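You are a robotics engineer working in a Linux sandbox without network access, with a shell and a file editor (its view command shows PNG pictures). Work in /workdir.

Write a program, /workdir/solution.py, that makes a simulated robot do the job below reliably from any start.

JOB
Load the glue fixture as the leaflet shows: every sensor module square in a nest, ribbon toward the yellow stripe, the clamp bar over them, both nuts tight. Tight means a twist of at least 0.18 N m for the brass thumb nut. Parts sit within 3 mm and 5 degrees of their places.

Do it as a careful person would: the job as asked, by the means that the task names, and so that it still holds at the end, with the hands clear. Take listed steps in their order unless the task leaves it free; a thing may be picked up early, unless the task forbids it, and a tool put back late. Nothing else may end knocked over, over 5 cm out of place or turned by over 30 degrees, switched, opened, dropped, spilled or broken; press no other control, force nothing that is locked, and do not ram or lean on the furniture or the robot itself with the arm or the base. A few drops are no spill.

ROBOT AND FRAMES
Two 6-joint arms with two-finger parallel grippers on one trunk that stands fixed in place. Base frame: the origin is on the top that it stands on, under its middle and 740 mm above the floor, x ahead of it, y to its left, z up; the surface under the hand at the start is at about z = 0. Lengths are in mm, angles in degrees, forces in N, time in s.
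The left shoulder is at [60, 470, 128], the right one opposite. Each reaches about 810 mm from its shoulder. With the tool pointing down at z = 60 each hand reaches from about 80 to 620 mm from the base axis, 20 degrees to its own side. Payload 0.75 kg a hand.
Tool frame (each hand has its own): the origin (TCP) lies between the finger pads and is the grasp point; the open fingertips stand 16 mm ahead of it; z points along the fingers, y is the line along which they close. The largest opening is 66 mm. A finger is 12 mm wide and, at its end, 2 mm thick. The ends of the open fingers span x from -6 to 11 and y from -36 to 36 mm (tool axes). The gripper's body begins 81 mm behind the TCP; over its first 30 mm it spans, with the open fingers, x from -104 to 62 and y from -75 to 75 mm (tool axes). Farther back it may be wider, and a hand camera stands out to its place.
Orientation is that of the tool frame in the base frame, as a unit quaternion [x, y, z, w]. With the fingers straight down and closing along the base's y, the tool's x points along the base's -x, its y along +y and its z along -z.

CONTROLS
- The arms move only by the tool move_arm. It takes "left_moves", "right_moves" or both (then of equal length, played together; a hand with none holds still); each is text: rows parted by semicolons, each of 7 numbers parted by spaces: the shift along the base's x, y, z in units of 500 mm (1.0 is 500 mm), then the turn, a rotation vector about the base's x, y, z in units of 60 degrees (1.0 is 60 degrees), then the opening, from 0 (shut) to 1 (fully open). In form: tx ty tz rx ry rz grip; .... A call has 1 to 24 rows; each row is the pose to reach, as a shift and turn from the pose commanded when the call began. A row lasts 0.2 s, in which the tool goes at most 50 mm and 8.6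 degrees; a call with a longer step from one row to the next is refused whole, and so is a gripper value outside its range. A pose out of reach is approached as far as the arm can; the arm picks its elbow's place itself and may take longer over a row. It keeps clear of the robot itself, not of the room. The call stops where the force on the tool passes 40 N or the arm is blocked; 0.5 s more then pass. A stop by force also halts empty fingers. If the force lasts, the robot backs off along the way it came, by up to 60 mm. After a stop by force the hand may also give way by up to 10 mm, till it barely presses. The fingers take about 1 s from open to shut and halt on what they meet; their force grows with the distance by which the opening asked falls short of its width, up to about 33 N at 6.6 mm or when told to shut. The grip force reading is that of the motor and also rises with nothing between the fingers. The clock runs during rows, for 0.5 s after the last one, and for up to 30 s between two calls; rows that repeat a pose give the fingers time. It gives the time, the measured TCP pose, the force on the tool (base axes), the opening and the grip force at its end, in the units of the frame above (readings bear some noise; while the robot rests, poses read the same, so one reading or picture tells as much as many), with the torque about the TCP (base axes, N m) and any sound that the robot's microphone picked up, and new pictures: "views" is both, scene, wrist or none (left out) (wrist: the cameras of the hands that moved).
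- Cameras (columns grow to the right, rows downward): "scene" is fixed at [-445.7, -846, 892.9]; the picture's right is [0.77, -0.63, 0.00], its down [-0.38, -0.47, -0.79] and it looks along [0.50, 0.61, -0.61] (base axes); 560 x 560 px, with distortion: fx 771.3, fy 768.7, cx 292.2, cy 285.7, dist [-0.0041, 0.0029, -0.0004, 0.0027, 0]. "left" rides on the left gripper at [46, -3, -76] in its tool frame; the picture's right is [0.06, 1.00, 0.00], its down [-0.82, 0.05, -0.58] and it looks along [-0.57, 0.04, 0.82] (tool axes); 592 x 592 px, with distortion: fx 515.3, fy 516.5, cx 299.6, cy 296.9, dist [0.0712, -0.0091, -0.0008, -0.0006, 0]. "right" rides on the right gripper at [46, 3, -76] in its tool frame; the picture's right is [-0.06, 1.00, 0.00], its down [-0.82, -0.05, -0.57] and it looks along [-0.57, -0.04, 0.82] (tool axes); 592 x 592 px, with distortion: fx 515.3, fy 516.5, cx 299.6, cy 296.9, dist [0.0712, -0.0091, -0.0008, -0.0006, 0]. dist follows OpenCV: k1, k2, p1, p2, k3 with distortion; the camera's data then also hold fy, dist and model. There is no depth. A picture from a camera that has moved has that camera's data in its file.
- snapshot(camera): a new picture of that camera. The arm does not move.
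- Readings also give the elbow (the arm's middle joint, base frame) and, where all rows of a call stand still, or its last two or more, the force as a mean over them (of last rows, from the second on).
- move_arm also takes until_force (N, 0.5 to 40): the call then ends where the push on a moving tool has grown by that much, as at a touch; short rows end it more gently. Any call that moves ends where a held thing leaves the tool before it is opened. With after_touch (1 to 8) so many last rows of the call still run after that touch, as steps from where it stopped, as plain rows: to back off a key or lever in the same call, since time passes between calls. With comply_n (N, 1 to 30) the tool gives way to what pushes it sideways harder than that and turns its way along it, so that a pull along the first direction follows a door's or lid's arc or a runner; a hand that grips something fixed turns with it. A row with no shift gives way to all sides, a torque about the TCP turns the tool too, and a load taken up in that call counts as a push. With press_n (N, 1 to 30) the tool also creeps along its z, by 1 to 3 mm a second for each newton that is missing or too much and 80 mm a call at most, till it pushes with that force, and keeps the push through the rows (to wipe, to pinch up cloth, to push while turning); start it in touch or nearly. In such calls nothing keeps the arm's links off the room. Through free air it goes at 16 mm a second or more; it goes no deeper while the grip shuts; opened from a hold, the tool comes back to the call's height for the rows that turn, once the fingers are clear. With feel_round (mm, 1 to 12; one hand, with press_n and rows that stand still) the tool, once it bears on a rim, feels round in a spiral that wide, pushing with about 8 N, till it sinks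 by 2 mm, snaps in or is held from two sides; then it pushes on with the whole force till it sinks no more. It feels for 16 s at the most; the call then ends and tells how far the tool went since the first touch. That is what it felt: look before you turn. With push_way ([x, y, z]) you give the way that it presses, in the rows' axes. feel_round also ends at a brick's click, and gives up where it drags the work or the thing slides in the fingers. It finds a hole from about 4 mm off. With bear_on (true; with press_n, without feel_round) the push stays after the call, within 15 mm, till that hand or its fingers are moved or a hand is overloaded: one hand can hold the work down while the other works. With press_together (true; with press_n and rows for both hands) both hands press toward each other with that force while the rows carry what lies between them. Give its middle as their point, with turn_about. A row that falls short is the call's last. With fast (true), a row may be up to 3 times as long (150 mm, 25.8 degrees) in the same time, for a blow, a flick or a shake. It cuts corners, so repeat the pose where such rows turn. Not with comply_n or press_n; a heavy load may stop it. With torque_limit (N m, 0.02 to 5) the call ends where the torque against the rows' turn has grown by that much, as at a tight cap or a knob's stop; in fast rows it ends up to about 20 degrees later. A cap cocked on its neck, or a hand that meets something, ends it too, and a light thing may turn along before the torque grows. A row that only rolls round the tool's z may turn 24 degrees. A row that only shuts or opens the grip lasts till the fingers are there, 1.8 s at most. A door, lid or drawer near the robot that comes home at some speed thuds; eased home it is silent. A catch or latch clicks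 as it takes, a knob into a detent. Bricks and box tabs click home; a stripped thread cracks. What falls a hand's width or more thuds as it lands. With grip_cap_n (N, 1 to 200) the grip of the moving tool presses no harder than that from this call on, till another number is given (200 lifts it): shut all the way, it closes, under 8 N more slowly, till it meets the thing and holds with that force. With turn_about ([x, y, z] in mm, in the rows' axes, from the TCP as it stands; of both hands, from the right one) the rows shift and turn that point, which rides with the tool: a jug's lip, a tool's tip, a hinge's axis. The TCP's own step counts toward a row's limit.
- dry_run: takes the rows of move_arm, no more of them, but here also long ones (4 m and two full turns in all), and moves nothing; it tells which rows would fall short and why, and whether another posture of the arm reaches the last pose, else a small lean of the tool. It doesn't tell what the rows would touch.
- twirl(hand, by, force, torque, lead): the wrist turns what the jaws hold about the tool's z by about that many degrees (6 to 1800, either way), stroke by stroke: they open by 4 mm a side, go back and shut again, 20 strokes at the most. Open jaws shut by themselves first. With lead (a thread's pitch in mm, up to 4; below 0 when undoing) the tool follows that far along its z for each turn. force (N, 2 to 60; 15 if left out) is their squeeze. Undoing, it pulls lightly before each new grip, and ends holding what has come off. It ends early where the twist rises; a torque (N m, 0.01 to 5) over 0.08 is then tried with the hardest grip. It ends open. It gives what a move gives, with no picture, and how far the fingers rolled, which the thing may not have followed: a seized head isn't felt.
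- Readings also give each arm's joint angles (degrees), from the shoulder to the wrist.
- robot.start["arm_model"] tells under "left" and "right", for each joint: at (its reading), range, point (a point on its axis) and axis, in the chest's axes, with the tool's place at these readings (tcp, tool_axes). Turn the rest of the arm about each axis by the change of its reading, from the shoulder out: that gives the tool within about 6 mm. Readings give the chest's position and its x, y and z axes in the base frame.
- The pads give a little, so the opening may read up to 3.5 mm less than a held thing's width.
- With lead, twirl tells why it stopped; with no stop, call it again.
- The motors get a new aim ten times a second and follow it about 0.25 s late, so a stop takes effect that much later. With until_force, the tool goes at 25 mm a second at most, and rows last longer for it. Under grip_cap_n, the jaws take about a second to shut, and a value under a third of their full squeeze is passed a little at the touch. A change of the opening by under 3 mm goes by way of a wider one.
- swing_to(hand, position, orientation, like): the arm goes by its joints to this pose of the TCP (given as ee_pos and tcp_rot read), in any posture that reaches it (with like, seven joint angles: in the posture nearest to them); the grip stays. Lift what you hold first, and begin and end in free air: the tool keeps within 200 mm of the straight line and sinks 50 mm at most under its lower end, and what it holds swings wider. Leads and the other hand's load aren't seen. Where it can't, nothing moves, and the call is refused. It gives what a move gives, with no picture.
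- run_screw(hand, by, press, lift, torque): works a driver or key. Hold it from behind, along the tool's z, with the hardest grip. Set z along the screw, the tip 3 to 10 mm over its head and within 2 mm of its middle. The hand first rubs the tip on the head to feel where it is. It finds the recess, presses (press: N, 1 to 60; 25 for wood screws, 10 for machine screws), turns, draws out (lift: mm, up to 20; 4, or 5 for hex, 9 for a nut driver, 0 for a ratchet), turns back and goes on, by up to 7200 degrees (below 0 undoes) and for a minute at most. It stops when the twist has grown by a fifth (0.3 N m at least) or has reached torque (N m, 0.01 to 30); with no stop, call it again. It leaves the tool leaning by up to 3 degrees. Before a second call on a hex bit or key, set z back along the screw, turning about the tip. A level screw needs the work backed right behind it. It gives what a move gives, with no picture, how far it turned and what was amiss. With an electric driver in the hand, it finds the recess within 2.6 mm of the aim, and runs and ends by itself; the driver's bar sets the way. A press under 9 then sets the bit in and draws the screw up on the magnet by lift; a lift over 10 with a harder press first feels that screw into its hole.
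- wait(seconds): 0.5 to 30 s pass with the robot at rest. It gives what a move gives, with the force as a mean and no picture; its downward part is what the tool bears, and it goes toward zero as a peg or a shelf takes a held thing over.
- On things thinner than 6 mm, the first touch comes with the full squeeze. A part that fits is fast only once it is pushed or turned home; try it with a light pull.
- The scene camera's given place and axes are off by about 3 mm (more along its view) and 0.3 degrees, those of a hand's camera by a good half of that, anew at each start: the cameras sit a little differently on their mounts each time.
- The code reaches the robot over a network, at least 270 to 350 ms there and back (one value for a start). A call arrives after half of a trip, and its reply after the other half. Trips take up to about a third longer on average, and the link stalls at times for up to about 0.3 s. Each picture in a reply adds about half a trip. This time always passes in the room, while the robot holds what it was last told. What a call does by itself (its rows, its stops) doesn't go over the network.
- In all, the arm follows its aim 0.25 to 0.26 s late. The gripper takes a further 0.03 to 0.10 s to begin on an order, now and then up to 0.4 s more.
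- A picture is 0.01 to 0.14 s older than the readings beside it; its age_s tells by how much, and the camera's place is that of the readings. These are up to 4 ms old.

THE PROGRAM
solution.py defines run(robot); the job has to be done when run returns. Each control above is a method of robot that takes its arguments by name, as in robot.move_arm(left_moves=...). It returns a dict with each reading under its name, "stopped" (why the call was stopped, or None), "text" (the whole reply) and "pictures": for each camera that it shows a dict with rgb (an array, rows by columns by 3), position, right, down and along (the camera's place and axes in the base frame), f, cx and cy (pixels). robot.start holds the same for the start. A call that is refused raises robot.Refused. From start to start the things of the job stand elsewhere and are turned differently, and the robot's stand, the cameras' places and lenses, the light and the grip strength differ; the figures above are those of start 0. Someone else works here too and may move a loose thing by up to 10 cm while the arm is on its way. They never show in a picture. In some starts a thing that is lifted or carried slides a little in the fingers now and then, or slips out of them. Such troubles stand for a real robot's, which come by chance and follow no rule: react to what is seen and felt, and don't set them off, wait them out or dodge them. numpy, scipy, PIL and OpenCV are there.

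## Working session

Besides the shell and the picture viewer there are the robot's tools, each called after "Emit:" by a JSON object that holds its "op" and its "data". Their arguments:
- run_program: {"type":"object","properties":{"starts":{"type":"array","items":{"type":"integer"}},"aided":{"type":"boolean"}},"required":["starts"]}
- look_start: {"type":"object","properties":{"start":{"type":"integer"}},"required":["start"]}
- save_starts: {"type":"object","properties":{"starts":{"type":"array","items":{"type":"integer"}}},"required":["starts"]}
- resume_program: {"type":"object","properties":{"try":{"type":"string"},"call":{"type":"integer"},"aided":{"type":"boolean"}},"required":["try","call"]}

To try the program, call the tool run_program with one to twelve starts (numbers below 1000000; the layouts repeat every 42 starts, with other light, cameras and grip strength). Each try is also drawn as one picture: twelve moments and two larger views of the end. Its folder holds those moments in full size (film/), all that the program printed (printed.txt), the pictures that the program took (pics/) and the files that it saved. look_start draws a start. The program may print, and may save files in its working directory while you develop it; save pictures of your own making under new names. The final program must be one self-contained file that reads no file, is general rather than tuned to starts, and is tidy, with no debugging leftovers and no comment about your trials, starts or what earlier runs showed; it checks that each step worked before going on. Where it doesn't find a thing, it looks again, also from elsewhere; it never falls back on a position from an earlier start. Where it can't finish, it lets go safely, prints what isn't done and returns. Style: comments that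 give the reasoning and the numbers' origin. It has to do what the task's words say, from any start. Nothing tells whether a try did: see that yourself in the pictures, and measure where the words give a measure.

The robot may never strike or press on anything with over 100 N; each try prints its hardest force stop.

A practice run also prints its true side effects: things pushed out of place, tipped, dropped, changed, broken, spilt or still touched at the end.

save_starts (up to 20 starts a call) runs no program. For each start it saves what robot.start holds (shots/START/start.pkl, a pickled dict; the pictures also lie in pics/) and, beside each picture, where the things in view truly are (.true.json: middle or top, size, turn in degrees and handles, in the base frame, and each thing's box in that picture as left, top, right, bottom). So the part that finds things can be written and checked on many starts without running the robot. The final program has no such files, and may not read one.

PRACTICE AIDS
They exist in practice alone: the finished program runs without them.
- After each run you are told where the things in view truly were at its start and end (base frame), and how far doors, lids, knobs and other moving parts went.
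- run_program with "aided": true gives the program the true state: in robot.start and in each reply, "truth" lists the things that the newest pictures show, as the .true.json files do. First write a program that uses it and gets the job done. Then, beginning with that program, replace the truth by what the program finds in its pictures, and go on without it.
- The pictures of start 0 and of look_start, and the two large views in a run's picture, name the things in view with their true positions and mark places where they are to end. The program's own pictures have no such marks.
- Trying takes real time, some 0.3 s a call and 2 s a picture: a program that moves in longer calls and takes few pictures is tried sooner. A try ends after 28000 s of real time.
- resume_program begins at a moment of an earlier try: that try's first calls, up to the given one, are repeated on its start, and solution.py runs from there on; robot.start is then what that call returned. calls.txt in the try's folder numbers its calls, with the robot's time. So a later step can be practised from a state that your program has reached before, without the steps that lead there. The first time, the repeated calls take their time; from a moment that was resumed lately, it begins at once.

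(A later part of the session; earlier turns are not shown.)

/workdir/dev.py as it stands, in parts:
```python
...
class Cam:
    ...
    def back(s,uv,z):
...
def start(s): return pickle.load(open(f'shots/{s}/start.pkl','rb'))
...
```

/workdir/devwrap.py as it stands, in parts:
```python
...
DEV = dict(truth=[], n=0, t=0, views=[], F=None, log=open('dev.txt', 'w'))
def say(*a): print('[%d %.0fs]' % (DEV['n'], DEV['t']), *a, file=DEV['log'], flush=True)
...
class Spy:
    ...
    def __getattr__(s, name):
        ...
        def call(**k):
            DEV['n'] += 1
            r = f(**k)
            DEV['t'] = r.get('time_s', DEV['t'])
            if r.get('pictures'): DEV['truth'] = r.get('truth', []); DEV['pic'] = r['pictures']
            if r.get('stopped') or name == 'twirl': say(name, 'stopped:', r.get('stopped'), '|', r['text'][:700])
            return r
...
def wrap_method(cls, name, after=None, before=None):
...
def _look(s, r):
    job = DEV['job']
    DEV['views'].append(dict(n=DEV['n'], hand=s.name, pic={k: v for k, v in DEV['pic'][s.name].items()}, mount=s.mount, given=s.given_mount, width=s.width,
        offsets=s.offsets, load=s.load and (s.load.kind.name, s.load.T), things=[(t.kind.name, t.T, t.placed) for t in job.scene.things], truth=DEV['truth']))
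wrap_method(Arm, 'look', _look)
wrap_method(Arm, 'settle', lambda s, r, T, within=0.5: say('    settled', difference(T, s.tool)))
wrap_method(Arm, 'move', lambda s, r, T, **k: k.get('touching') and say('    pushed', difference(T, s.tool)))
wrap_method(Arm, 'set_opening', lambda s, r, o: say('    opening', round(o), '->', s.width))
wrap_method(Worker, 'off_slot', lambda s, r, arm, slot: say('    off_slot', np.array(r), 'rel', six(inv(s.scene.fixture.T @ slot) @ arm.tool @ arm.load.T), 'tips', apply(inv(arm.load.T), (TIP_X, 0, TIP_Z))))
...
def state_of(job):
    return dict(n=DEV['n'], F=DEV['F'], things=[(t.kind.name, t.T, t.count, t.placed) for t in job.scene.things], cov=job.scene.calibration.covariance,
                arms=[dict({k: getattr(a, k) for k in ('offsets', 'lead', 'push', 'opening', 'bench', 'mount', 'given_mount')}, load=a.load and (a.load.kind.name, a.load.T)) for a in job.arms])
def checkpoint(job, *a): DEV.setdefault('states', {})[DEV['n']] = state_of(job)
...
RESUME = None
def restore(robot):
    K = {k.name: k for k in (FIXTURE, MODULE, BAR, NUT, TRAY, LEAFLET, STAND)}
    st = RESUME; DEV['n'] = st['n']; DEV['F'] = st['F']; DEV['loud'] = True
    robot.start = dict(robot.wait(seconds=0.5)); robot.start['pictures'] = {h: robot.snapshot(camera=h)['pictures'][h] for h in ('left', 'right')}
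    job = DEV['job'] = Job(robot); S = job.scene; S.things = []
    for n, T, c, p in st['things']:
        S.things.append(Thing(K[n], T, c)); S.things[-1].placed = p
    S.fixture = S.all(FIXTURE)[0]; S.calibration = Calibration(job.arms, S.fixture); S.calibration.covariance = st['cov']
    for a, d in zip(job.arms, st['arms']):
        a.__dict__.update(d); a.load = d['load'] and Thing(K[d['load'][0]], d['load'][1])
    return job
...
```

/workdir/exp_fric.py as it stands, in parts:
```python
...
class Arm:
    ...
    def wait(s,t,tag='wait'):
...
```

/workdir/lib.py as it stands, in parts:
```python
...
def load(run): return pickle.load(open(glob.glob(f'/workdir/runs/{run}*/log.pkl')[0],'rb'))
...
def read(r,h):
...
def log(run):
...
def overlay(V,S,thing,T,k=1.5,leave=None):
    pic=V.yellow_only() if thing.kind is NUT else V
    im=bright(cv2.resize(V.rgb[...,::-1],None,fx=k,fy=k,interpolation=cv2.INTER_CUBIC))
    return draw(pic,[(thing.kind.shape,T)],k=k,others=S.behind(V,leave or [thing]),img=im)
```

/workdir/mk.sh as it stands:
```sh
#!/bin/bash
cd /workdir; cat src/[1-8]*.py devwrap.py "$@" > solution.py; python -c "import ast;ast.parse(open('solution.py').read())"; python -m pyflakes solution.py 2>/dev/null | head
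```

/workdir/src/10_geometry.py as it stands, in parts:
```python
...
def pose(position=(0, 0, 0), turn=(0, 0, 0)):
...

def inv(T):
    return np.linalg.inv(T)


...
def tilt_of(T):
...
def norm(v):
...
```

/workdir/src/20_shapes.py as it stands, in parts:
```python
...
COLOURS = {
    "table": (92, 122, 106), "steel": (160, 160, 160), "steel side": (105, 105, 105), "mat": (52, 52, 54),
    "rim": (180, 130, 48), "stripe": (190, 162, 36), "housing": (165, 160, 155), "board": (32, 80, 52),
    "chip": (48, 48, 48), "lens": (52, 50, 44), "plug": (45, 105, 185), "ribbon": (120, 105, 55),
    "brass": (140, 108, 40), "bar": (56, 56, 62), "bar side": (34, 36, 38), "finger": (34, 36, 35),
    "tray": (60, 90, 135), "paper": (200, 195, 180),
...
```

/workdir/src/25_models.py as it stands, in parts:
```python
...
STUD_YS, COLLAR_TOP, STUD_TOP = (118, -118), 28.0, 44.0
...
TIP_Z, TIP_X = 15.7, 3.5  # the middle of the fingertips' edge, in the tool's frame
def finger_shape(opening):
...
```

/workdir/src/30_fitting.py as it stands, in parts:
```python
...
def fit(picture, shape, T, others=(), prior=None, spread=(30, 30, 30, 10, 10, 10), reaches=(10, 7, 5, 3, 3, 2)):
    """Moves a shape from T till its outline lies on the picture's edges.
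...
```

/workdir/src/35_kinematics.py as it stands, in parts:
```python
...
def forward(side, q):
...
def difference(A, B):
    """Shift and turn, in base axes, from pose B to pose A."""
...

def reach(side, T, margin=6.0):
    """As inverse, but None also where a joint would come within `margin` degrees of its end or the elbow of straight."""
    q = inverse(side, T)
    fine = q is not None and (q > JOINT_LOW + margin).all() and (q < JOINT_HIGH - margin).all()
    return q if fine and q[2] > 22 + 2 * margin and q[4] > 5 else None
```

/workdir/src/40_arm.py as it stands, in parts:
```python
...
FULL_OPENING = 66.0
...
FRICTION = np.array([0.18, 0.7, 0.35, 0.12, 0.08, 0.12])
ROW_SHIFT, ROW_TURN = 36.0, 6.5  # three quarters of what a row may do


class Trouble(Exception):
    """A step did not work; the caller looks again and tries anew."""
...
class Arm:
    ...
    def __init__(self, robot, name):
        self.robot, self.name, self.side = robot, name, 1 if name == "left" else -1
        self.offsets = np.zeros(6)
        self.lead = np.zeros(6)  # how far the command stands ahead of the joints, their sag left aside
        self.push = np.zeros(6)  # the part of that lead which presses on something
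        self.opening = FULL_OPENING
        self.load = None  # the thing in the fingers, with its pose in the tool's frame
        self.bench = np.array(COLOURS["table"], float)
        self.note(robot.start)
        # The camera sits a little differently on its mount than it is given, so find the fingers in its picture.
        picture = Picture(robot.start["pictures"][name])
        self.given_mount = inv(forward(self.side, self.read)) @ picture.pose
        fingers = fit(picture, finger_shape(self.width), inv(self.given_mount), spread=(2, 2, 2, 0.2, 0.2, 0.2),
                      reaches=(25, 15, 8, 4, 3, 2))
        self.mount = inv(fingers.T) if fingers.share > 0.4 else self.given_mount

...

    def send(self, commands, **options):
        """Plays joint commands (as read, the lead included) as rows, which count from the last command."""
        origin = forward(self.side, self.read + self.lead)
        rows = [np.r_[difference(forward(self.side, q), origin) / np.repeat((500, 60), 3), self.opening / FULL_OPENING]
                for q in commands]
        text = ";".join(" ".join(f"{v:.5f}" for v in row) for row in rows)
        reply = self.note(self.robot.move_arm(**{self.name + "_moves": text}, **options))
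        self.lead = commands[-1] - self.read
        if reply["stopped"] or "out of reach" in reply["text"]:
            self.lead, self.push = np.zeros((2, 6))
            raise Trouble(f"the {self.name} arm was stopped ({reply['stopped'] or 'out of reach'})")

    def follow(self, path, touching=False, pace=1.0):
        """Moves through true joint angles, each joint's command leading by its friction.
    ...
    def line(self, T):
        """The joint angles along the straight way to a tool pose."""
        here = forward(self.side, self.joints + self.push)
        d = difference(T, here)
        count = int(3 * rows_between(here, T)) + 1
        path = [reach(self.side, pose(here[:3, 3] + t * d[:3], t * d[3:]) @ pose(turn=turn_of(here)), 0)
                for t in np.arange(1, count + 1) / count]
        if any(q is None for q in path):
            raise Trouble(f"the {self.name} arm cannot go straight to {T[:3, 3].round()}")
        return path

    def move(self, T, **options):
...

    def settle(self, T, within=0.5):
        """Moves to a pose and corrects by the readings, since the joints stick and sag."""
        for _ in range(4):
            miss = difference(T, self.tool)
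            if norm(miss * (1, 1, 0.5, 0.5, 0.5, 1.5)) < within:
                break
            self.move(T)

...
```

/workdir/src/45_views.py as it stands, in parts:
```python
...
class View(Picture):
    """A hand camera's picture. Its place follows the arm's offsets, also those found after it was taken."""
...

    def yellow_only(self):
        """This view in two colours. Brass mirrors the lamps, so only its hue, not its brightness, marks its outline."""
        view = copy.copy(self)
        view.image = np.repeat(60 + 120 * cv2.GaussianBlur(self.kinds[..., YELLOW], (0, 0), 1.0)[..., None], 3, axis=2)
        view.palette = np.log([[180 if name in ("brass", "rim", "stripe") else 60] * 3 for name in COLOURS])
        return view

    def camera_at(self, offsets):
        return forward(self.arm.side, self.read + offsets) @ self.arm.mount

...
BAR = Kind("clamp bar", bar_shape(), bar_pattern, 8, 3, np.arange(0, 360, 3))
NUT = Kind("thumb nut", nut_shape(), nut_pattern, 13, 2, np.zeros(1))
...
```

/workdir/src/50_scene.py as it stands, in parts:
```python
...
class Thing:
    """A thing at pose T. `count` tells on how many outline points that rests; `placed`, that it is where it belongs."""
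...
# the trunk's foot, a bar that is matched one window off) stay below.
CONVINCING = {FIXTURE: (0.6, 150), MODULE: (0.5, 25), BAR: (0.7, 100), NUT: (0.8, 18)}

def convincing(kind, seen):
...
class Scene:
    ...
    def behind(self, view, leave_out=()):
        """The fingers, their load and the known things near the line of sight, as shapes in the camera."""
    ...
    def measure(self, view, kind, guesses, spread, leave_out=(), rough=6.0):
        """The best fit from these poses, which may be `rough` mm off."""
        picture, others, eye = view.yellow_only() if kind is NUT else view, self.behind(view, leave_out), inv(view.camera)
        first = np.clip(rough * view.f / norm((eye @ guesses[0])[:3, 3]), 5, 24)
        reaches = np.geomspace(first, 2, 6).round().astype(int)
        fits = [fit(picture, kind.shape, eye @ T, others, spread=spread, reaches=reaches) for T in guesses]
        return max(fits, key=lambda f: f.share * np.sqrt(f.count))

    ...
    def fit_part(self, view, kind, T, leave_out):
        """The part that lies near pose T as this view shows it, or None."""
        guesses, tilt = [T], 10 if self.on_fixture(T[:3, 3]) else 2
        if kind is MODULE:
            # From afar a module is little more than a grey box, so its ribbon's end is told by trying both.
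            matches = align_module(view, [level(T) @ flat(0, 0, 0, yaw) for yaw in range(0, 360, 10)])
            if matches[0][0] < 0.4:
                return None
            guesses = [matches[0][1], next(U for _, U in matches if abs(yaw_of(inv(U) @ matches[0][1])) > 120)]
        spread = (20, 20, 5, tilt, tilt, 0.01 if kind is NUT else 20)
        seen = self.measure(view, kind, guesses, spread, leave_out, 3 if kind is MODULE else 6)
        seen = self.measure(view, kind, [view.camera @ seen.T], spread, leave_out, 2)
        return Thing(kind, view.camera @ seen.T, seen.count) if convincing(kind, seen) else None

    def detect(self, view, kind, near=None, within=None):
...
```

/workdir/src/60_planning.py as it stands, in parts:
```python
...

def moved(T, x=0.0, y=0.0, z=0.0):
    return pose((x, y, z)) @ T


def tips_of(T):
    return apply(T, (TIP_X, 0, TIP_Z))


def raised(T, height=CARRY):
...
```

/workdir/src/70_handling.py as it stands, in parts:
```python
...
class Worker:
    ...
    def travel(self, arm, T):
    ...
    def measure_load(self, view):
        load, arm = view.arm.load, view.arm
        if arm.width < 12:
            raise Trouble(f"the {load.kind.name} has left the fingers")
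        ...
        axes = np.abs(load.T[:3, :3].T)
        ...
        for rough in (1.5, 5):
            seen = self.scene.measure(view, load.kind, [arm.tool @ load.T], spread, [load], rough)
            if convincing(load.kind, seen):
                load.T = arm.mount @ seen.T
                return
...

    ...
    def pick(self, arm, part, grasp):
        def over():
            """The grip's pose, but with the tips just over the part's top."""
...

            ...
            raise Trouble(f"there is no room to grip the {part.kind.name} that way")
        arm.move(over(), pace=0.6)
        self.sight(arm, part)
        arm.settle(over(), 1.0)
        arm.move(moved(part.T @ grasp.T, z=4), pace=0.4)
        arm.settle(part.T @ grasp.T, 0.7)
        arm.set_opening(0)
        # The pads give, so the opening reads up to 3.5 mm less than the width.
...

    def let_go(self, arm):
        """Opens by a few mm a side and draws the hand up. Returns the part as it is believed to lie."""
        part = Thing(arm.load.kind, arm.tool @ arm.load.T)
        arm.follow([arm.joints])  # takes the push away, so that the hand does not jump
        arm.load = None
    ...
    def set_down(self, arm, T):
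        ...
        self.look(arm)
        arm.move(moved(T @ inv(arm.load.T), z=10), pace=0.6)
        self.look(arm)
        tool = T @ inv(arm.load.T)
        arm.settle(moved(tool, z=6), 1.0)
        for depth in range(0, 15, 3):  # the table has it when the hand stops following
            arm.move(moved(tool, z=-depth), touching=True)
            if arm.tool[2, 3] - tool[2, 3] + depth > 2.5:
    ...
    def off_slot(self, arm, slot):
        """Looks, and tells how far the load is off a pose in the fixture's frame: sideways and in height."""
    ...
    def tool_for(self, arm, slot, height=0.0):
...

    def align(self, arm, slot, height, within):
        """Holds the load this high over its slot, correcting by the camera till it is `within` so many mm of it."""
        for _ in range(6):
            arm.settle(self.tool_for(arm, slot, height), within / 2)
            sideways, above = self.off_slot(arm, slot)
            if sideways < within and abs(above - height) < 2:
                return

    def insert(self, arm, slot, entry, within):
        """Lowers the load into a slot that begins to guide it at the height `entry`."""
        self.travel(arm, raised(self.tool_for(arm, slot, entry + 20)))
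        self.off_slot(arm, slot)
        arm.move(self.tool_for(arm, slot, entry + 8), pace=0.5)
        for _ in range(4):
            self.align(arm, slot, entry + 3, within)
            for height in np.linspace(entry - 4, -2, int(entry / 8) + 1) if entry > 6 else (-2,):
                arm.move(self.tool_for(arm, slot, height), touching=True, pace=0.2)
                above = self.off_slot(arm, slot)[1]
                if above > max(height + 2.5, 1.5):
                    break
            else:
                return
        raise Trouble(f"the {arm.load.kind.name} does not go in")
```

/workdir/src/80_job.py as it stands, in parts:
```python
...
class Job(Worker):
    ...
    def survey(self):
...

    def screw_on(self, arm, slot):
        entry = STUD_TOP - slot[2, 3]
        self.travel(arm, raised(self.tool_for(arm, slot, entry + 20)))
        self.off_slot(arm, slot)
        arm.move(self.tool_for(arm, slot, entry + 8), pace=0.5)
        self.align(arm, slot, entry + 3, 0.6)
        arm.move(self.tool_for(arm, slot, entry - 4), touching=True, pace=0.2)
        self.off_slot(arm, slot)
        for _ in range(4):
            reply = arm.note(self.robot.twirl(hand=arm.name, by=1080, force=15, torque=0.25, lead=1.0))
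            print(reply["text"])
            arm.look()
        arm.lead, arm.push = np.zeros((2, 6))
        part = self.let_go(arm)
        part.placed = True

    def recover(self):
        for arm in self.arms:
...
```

```bash
cd /workdir && cat > ed.py <<'E'
def sub(path,a,b):
    path='/workdir/'+path; s=open(path).read(); assert s.count(a)==1,(path,a,s.count(a)); open(path,'w').write(s.replace(a,b))
def span(path,a,b,new):
    """replace from the start of a up to (not including) b; b=None: to the end"""
    path='/workdir/'+path; s=open(path).read(); assert s.count(a)==1,(path,a,s.count(a)); i=s.index(a); j=len(s) if b is None else s.index(b,i+1); open(path,'w').write(s[:i]+new+s[j:])
E
python - <<'E'
from ed import *
span('src/45_views.py','    def yellow_only','    def camera_at','''    def hues(self):
        """This view with its hues stressed over its brightness, which misleads where brass glints or a shadow falls."""
        def stressed(colours):
            logs = np.log(colours + 6)
            return 2 * logs - 1.55 * logs.mean(-1, keepdims=True) + 2.5

        view = copy.copy(self)
        view.image = np.exp(stressed(self.image * (COLOURS["table"] / self.arm.bench))).astype(np.float32)
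        view.palette = stressed(np.exp(self.palette))
        return view

''')
sub('src/50_scene.py','''        picture, others, eye = view.yellow_only() if kind is NUT else view, self.behind(view, leave_out), inv(view.camera)
''','''        picture, others, eye = view.hues() if kind in (BAR, NUT) else view, self.behind(view, leave_out), inv(view.camera)
''')
sub('src/50_scene.py','''        return Thing(kind, view.camera @ seen.T, seen.count) if convincing(kind, seen) else None
''','''        part = Thing(kind, view.camera @ seen.T, seen.count)
        return part if convincing(kind, seen) and tilt_of(part.T) < 8 + 1.5 * tilt else None
''')
sub('src/50_scene.py','BAR: (0.7, 100)','BAR: (0.62, 100)')
span('src/60_planning.py','def moved(','def tips_of','')
sub('src/10_geometry.py','''def inv(T):''','''def moved(T, x=0.0, y=0.0, z=0.0):
    return pose((x, y, z)) @ T


def inv(T):''')
sub('src/35_kinematics.py','''def reach(''','''def jacobian(side, q, frame=np.eye(4)):
    """How a frame on the tool shifts and turns per degree of each joint."""
    here = forward(side, q) @ frame
    return np.stack([difference(forward(side, q + step) @ frame, here) / 0.01 for step in 0.01 * np.eye(6)], 1)


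def reach(''')
p='src/40_arm.py'
sub(p,'''ROW_SHIFT, ROW_TURN = 36.0, 6.5  # three quarters of what a row may do
''','''ROW_SHIFT, ROW_TURN = 36.0, 6.5  # three quarters of what a row may do
SLOW = 0.06  # the pace of fine moves, 2 mm a row: a jerk would scatter the joints over their dead bands
''')
span(p,'        self.given_mount = ','    def send(','''        given = inv(forward(self.side, self.read)) @ picture.pose
        fingers = fit(picture, finger_shape(self.width), inv(given), spread=(2, 2, 2, 0.2, 0.2, 0.2),
                      reaches=(25, 15, 8, 4, 3, 2))
        self.mount = inv(fingers.T) if fingers.share > 0.4 else given

    def note(self, reply):
        # The third of the seven angles is a dummy. They are rounded to 0.1 degree; the tool's place is finer.
        q = np.delete(reply[self.name + "_joint angles"], 2)
        rest = reply[self.name + "_ee_pos"] - forward(self.side, q)[:3, 3]
        self.read, self.width = q + np.linalg.pinv(jacobian(self.side, q)[:3]) @ rest, reply[self.name + "_width"]
        return reply

    @property
    def joints(self):
        return self.read + self.offsets

    @property
    def tool(self):
        return forward(self.side, self.joints)

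    @property
    def aim(self):
        """Where the tool would go if what it presses on gave way."""
        return forward(self.side, self.joints + self.push)

''')
sub(p,'''            raise Trouble(f"the {self.name} arm was stopped ({reply['stopped'] or 'out of reach'})")
''','''            raise Trouble(f"the {self.name} arm was stopped ({reply['stopped'] or 'out of reach'})")
        return reply
''')
sub(p,"        here = forward(self.side, self.joints + self.push)\n","        here = self.aim\n")
sub(p,'''        reply = self.note(self.robot.move_arm(**{self.name + "_moves": text}, **options))
        self.lead = commands[-1] - self.read
''','''        reply = self.note(self.robot.move_arm(**{self.name + "_moves": text}, **options))
        self.lead = commands[-1] - self.read
''')
span(p,'    def settle(',None,'''    def settle(self, T):
        """Comes to a pose from above, so that the shoulder, which has by far the most friction, need not turn back."""
        miss = difference(T, self.tool)
        if norm(miss[:2]) > 3 or norm(miss[3:]) > 2 or not -10 < miss[2] < 1.5:
            self.move(moved(T, z=10), pace=0.5)
            self.move(moved(T, z=4), pace=SLOW)
        for _ in range(3):
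            sink = self.tool[2, 3] - T[2, 3]
            if sink > 0.8:
                self.move(moved(self.tool, z=0.3 - sink), pace=SLOW)
        self.nudge(T)

    def nudge(self, T, touching=False):
        """Takes out a small miss sideways and in yaw with the wrist alone; the waist slips in steps of over 1 mm."""
        tips, wanted = pose((0, 0, TIP_Z)), [0, 1, 5]
        for _ in range(1 if touching else 4):
            miss = difference(T @ tips, self.tool @ tips)[wanted]
            if norm(miss * (1, 1, 2)) < 0.35:
                break
            step = np.linalg.solve(jacobian(self.side, self.joints, tips)[wanted, 3:], miss)
            self.follow([self.joints + self.push + np.r_[0, 0, 0, step]], touching, SLOW / 2)

    def hold(self, **options):
        """One row that stands still."""
        before = self.read
        reply = self.send([self.read + self.lead], **options)
        self.push = (self.push + before - self.read) * self.push.any()
        return reply

    def set_opening(self, opening):
        self.opening = float(np.clip(opening, 0, FULL_OPENING))
        self.hold()

    def look(self):
        return View(self, self.hold(views="wrist")["pictures"][self.name])
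''')
p='src/70_handling.py'
sub(p,'''            if convincing(load.kind, seen):''','''            if seen.share > 0.5:''')
sub(p,'''        arm.settle(over(), 1.0)
        arm.move(moved(part.T @ grasp.T, z=4), pace=0.4)
        arm.settle(part.T @ grasp.T, 0.7)
''','''        arm.move(over(), pace=2 * SLOW)
        arm.settle(part.T @ grasp.T)
''')
sub(p,"arm.move(over(), pace=0.6)","arm.move(moved(over(), z=5), pace=0.6)")
sub(p,"        arm.follow([arm.joints])  #","        arm.follow([arm.joints], pace=SLOW)  #")
sub(p,'''        arm.settle(moved(tool, z=6), 1.0)
''','''        arm.move(moved(tool, z=5), pace=SLOW)
''')
sub(p,"arm.move(moved(tool, z=-depth), touching=True)","arm.move(moved(tool, z=-depth), touching=True, pace=SLOW)")
sub(p,"arm.move(moved(T @ inv(arm.load.T), z=10), pace=0.6)","arm.move(moved(T @ inv(arm.load.T), z=14), pace=0.6)")
span(p,'    def align(',None,'''    def align(self, arm, slot, height, within):
        """Holds the load this high over its slot, correcting by the camera till it is `within` so many mm of it."""
        arm.move(self.tool_for(arm, slot, height + 9), pace=0.5)
        self.off_slot(arm, slot)
        arm.move(self.tool_for(arm, slot, height + 4), pace=SLOW)
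        for _ in range(4):
            arm.settle(self.tool_for(arm, slot, height))
            sideways, above = self.off_slot(arm, slot)
            if sideways < within:
                break
        return above

    def lower(self, arm, slot, above, home):
        """Lowers the load, pressing no more than 7 mm of the arm's give (some 10 N), and tells whether it got home."""
        stuck = 0
        while stuck < 4:
            step = min(above - home + 4, 7) - (arm.tool[2, 3] - arm.aim[2, 3])
            if step > 0.5:
                arm.move(moved(arm.aim, z=-step), touching=True, pace=SLOW)
            before, above = above, self.off_slot(arm, slot)[1]
            if above < home and before < home + 4:
                return True
            if above > before - 1.5:  # it rests on an edge, and the camera tells which way it has to slide
                stuck += 1
                arm.nudge(self.tool_for(arm, slot), touching=True)
        return False

    def insert(self, arm, slot, entry, within):
        """Lowers the load into a slot that begins to guide it at the height `entry`."""
        self.travel(arm, raised(self.tool_for(arm, slot, entry + 22)))
        self.off_slot(arm, slot)
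        for _ in range(4):
            if self.lower(arm, slot, self.align(arm, slot, entry + 2.5, within), 2.2):
                return
            arm.move(self.tool_for(arm, slot, entry + 22), pace=0.3)
        raise Trouble(f"the {arm.load.kind.name} does not go in")
''')
span('src/80_job.py','    def screw_on','    def recover','''    def screw_on(self, arm, slot):
        entry = STUD_TOP - slot[2, 3]
        self.travel(arm, raised(self.tool_for(arm, slot, entry + 22)))
        self.off_slot(arm, slot)
        above = self.align(arm, slot, entry + 2.5, 0.5)
        arm.move(moved(arm.aim, z=entry - 4 - above), touching=True, pace=SLOW)
        self.off_slot(arm, slot)
        for _ in range(4):
            reply = arm.note(self.robot.twirl(hand=arm.name, by=1080, force=15, torque=0.25, lead=1.0))
            arm.lead, arm.push = np.zeros((2, 6))
            arm.opening = arm.width
            arm.look()
        part = self.let_go(arm)
        part.placed = True

''')
s=open('devwrap.py').read()
s=s.replace("given=s.given_mount,","read=s.read, bench=s.bench,").replace(", 'given_mount')",")").replace("lambda s, r, T, within=0.5:","lambda s, r, T:")
s=s.replace("k.get('touching') and say('    pushed', difference(T, s.tool))","(k.get('touching') or k.get('pace',1)<.2) and say('    pushed' if k.get('touching') else '    slow', difference(T, s.tool))")
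s=s.replace("wrap_method(Arm, 'set_opening'","wrap_method(Arm, 'nudge', None, lambda s, T, touching=False: say('    nudge from', difference(T, s.tool)))\nwrap_method(Arm, 'set_opening'")
s=s.replace("r['text'][:700])","r['text'][:900].replace(chr(10),' '))")
s=s.replace('''    job = DEV['job'] = Job(robot)
    job.survey()
''','''    if RESUME: job = restore(robot)
    else:
        job = DEV['job'] = Job(robot)
        job.survey()
''').replace("st = RESUME; DEV['n'] = st['n']; DEV['F']","st = RESUME; DEV['n'] = st['n']; DEV['F']")
s=s.replace("""    robot.start = dict(robot.wait(seconds=0.5)); robot.start['pictures'] = {h: robot.snapshot(camera=h)['pictures'][h] for h in ('left', 'right')}
""","""    robot.start = dict(robot.wait(seconds=0.5)); robot.start['pictures'] = {h: robot.snapshot(camera=h)['pictures'][h] for h in ('left', 'right')}
    if st['F'] is None: DEV['F'] = None
""")
open('devwrap.py','w').write(s)
E
cat > res.py <<'E'
import sys,pickle,base64,glob
D=pickle.load(open(glob.glob(f'/workdir/runs/{sys.argv[1]}/log.pkl')[0],'rb'))
if len(sys.argv)<3: print(list(D['states'])); sys.exit()
open('/workdir/resume_state.py','w').write('\nimport base64\nRESUME = pickle.loads(base64.b64decode(%r))\n'%base64.b64encode(pickle.dumps(D['states'][int(sys.argv[2])])))
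E
python res.py 010_start0; python res.py 010_start0 185; ./mk.sh resume_state.py; sed -i 's/pic=V.yellow_only() if thing.kind is NUT else V/pic=V.hues() if thing.kind in (NUT,BAR) else V/' lib.py
```

```text
[35, 65, 109, 155, 185, 305]
```

Emit:
{"op": "resume_program", "data": {"try": "010_start0", "call": 185, "aided": true}}

```text
start 0: the program ran to its end; ended at 852 s after 220 calls; force stops 0; side effects: none; picture: runs/013_start0/film.png
truly, at the start (base frame, mm): sensor module middle [411.0, 350.0, 14.0], turned 154.0 degrees; sensor module middle [387.0, 274.0, 14.0], turned 154.0 degrees; sensor module middle [372.0, 141.0, 14.0], turned 147.0 degrees; sensor module middle [262.0, 24.0, 33.0], turned -81.0 degrees; clamp bar middle [139.0, -277.0, 4.0], turned -52.0 degrees; brass thumb nut middle [399.0, -199.0, 8.0], turned -47.0 degrees; brass thumb nut middle [369.0, -101.0, 8.0], turned 11.0 degrees; blue carrier tray middle [260.0, 335.0, 4.0], turned -90.0 degrees; leaflet middle [580.0, 61.0, 133.0], turned -88.0 degrees
truly, at the end (base frame, mm): sensor module middle [260.0, 126.0, 30.0], turned 0.0 degrees; sensor module middle [260.0, 75.0, 30.0], turned 0.0 degrees; sensor module middle [261.0, 24.0, 30.0], turned 0.0 degrees; sensor module middle [260.0, -25.0, 30.0], turned 0.0 degrees; clamp bar middle [259.0, 49.0, 32.0], turned -90.0 degrees; brass thumb nut middle [202.0, -106.0, 13.0], turned 1.0 degrees; brass thumb nut middle [265.0, 272.0, 14.0], turned -154.0 degrees; blue carrier tray middle [260.0, 335.0, 4.0], turned -90.0 degrees
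```

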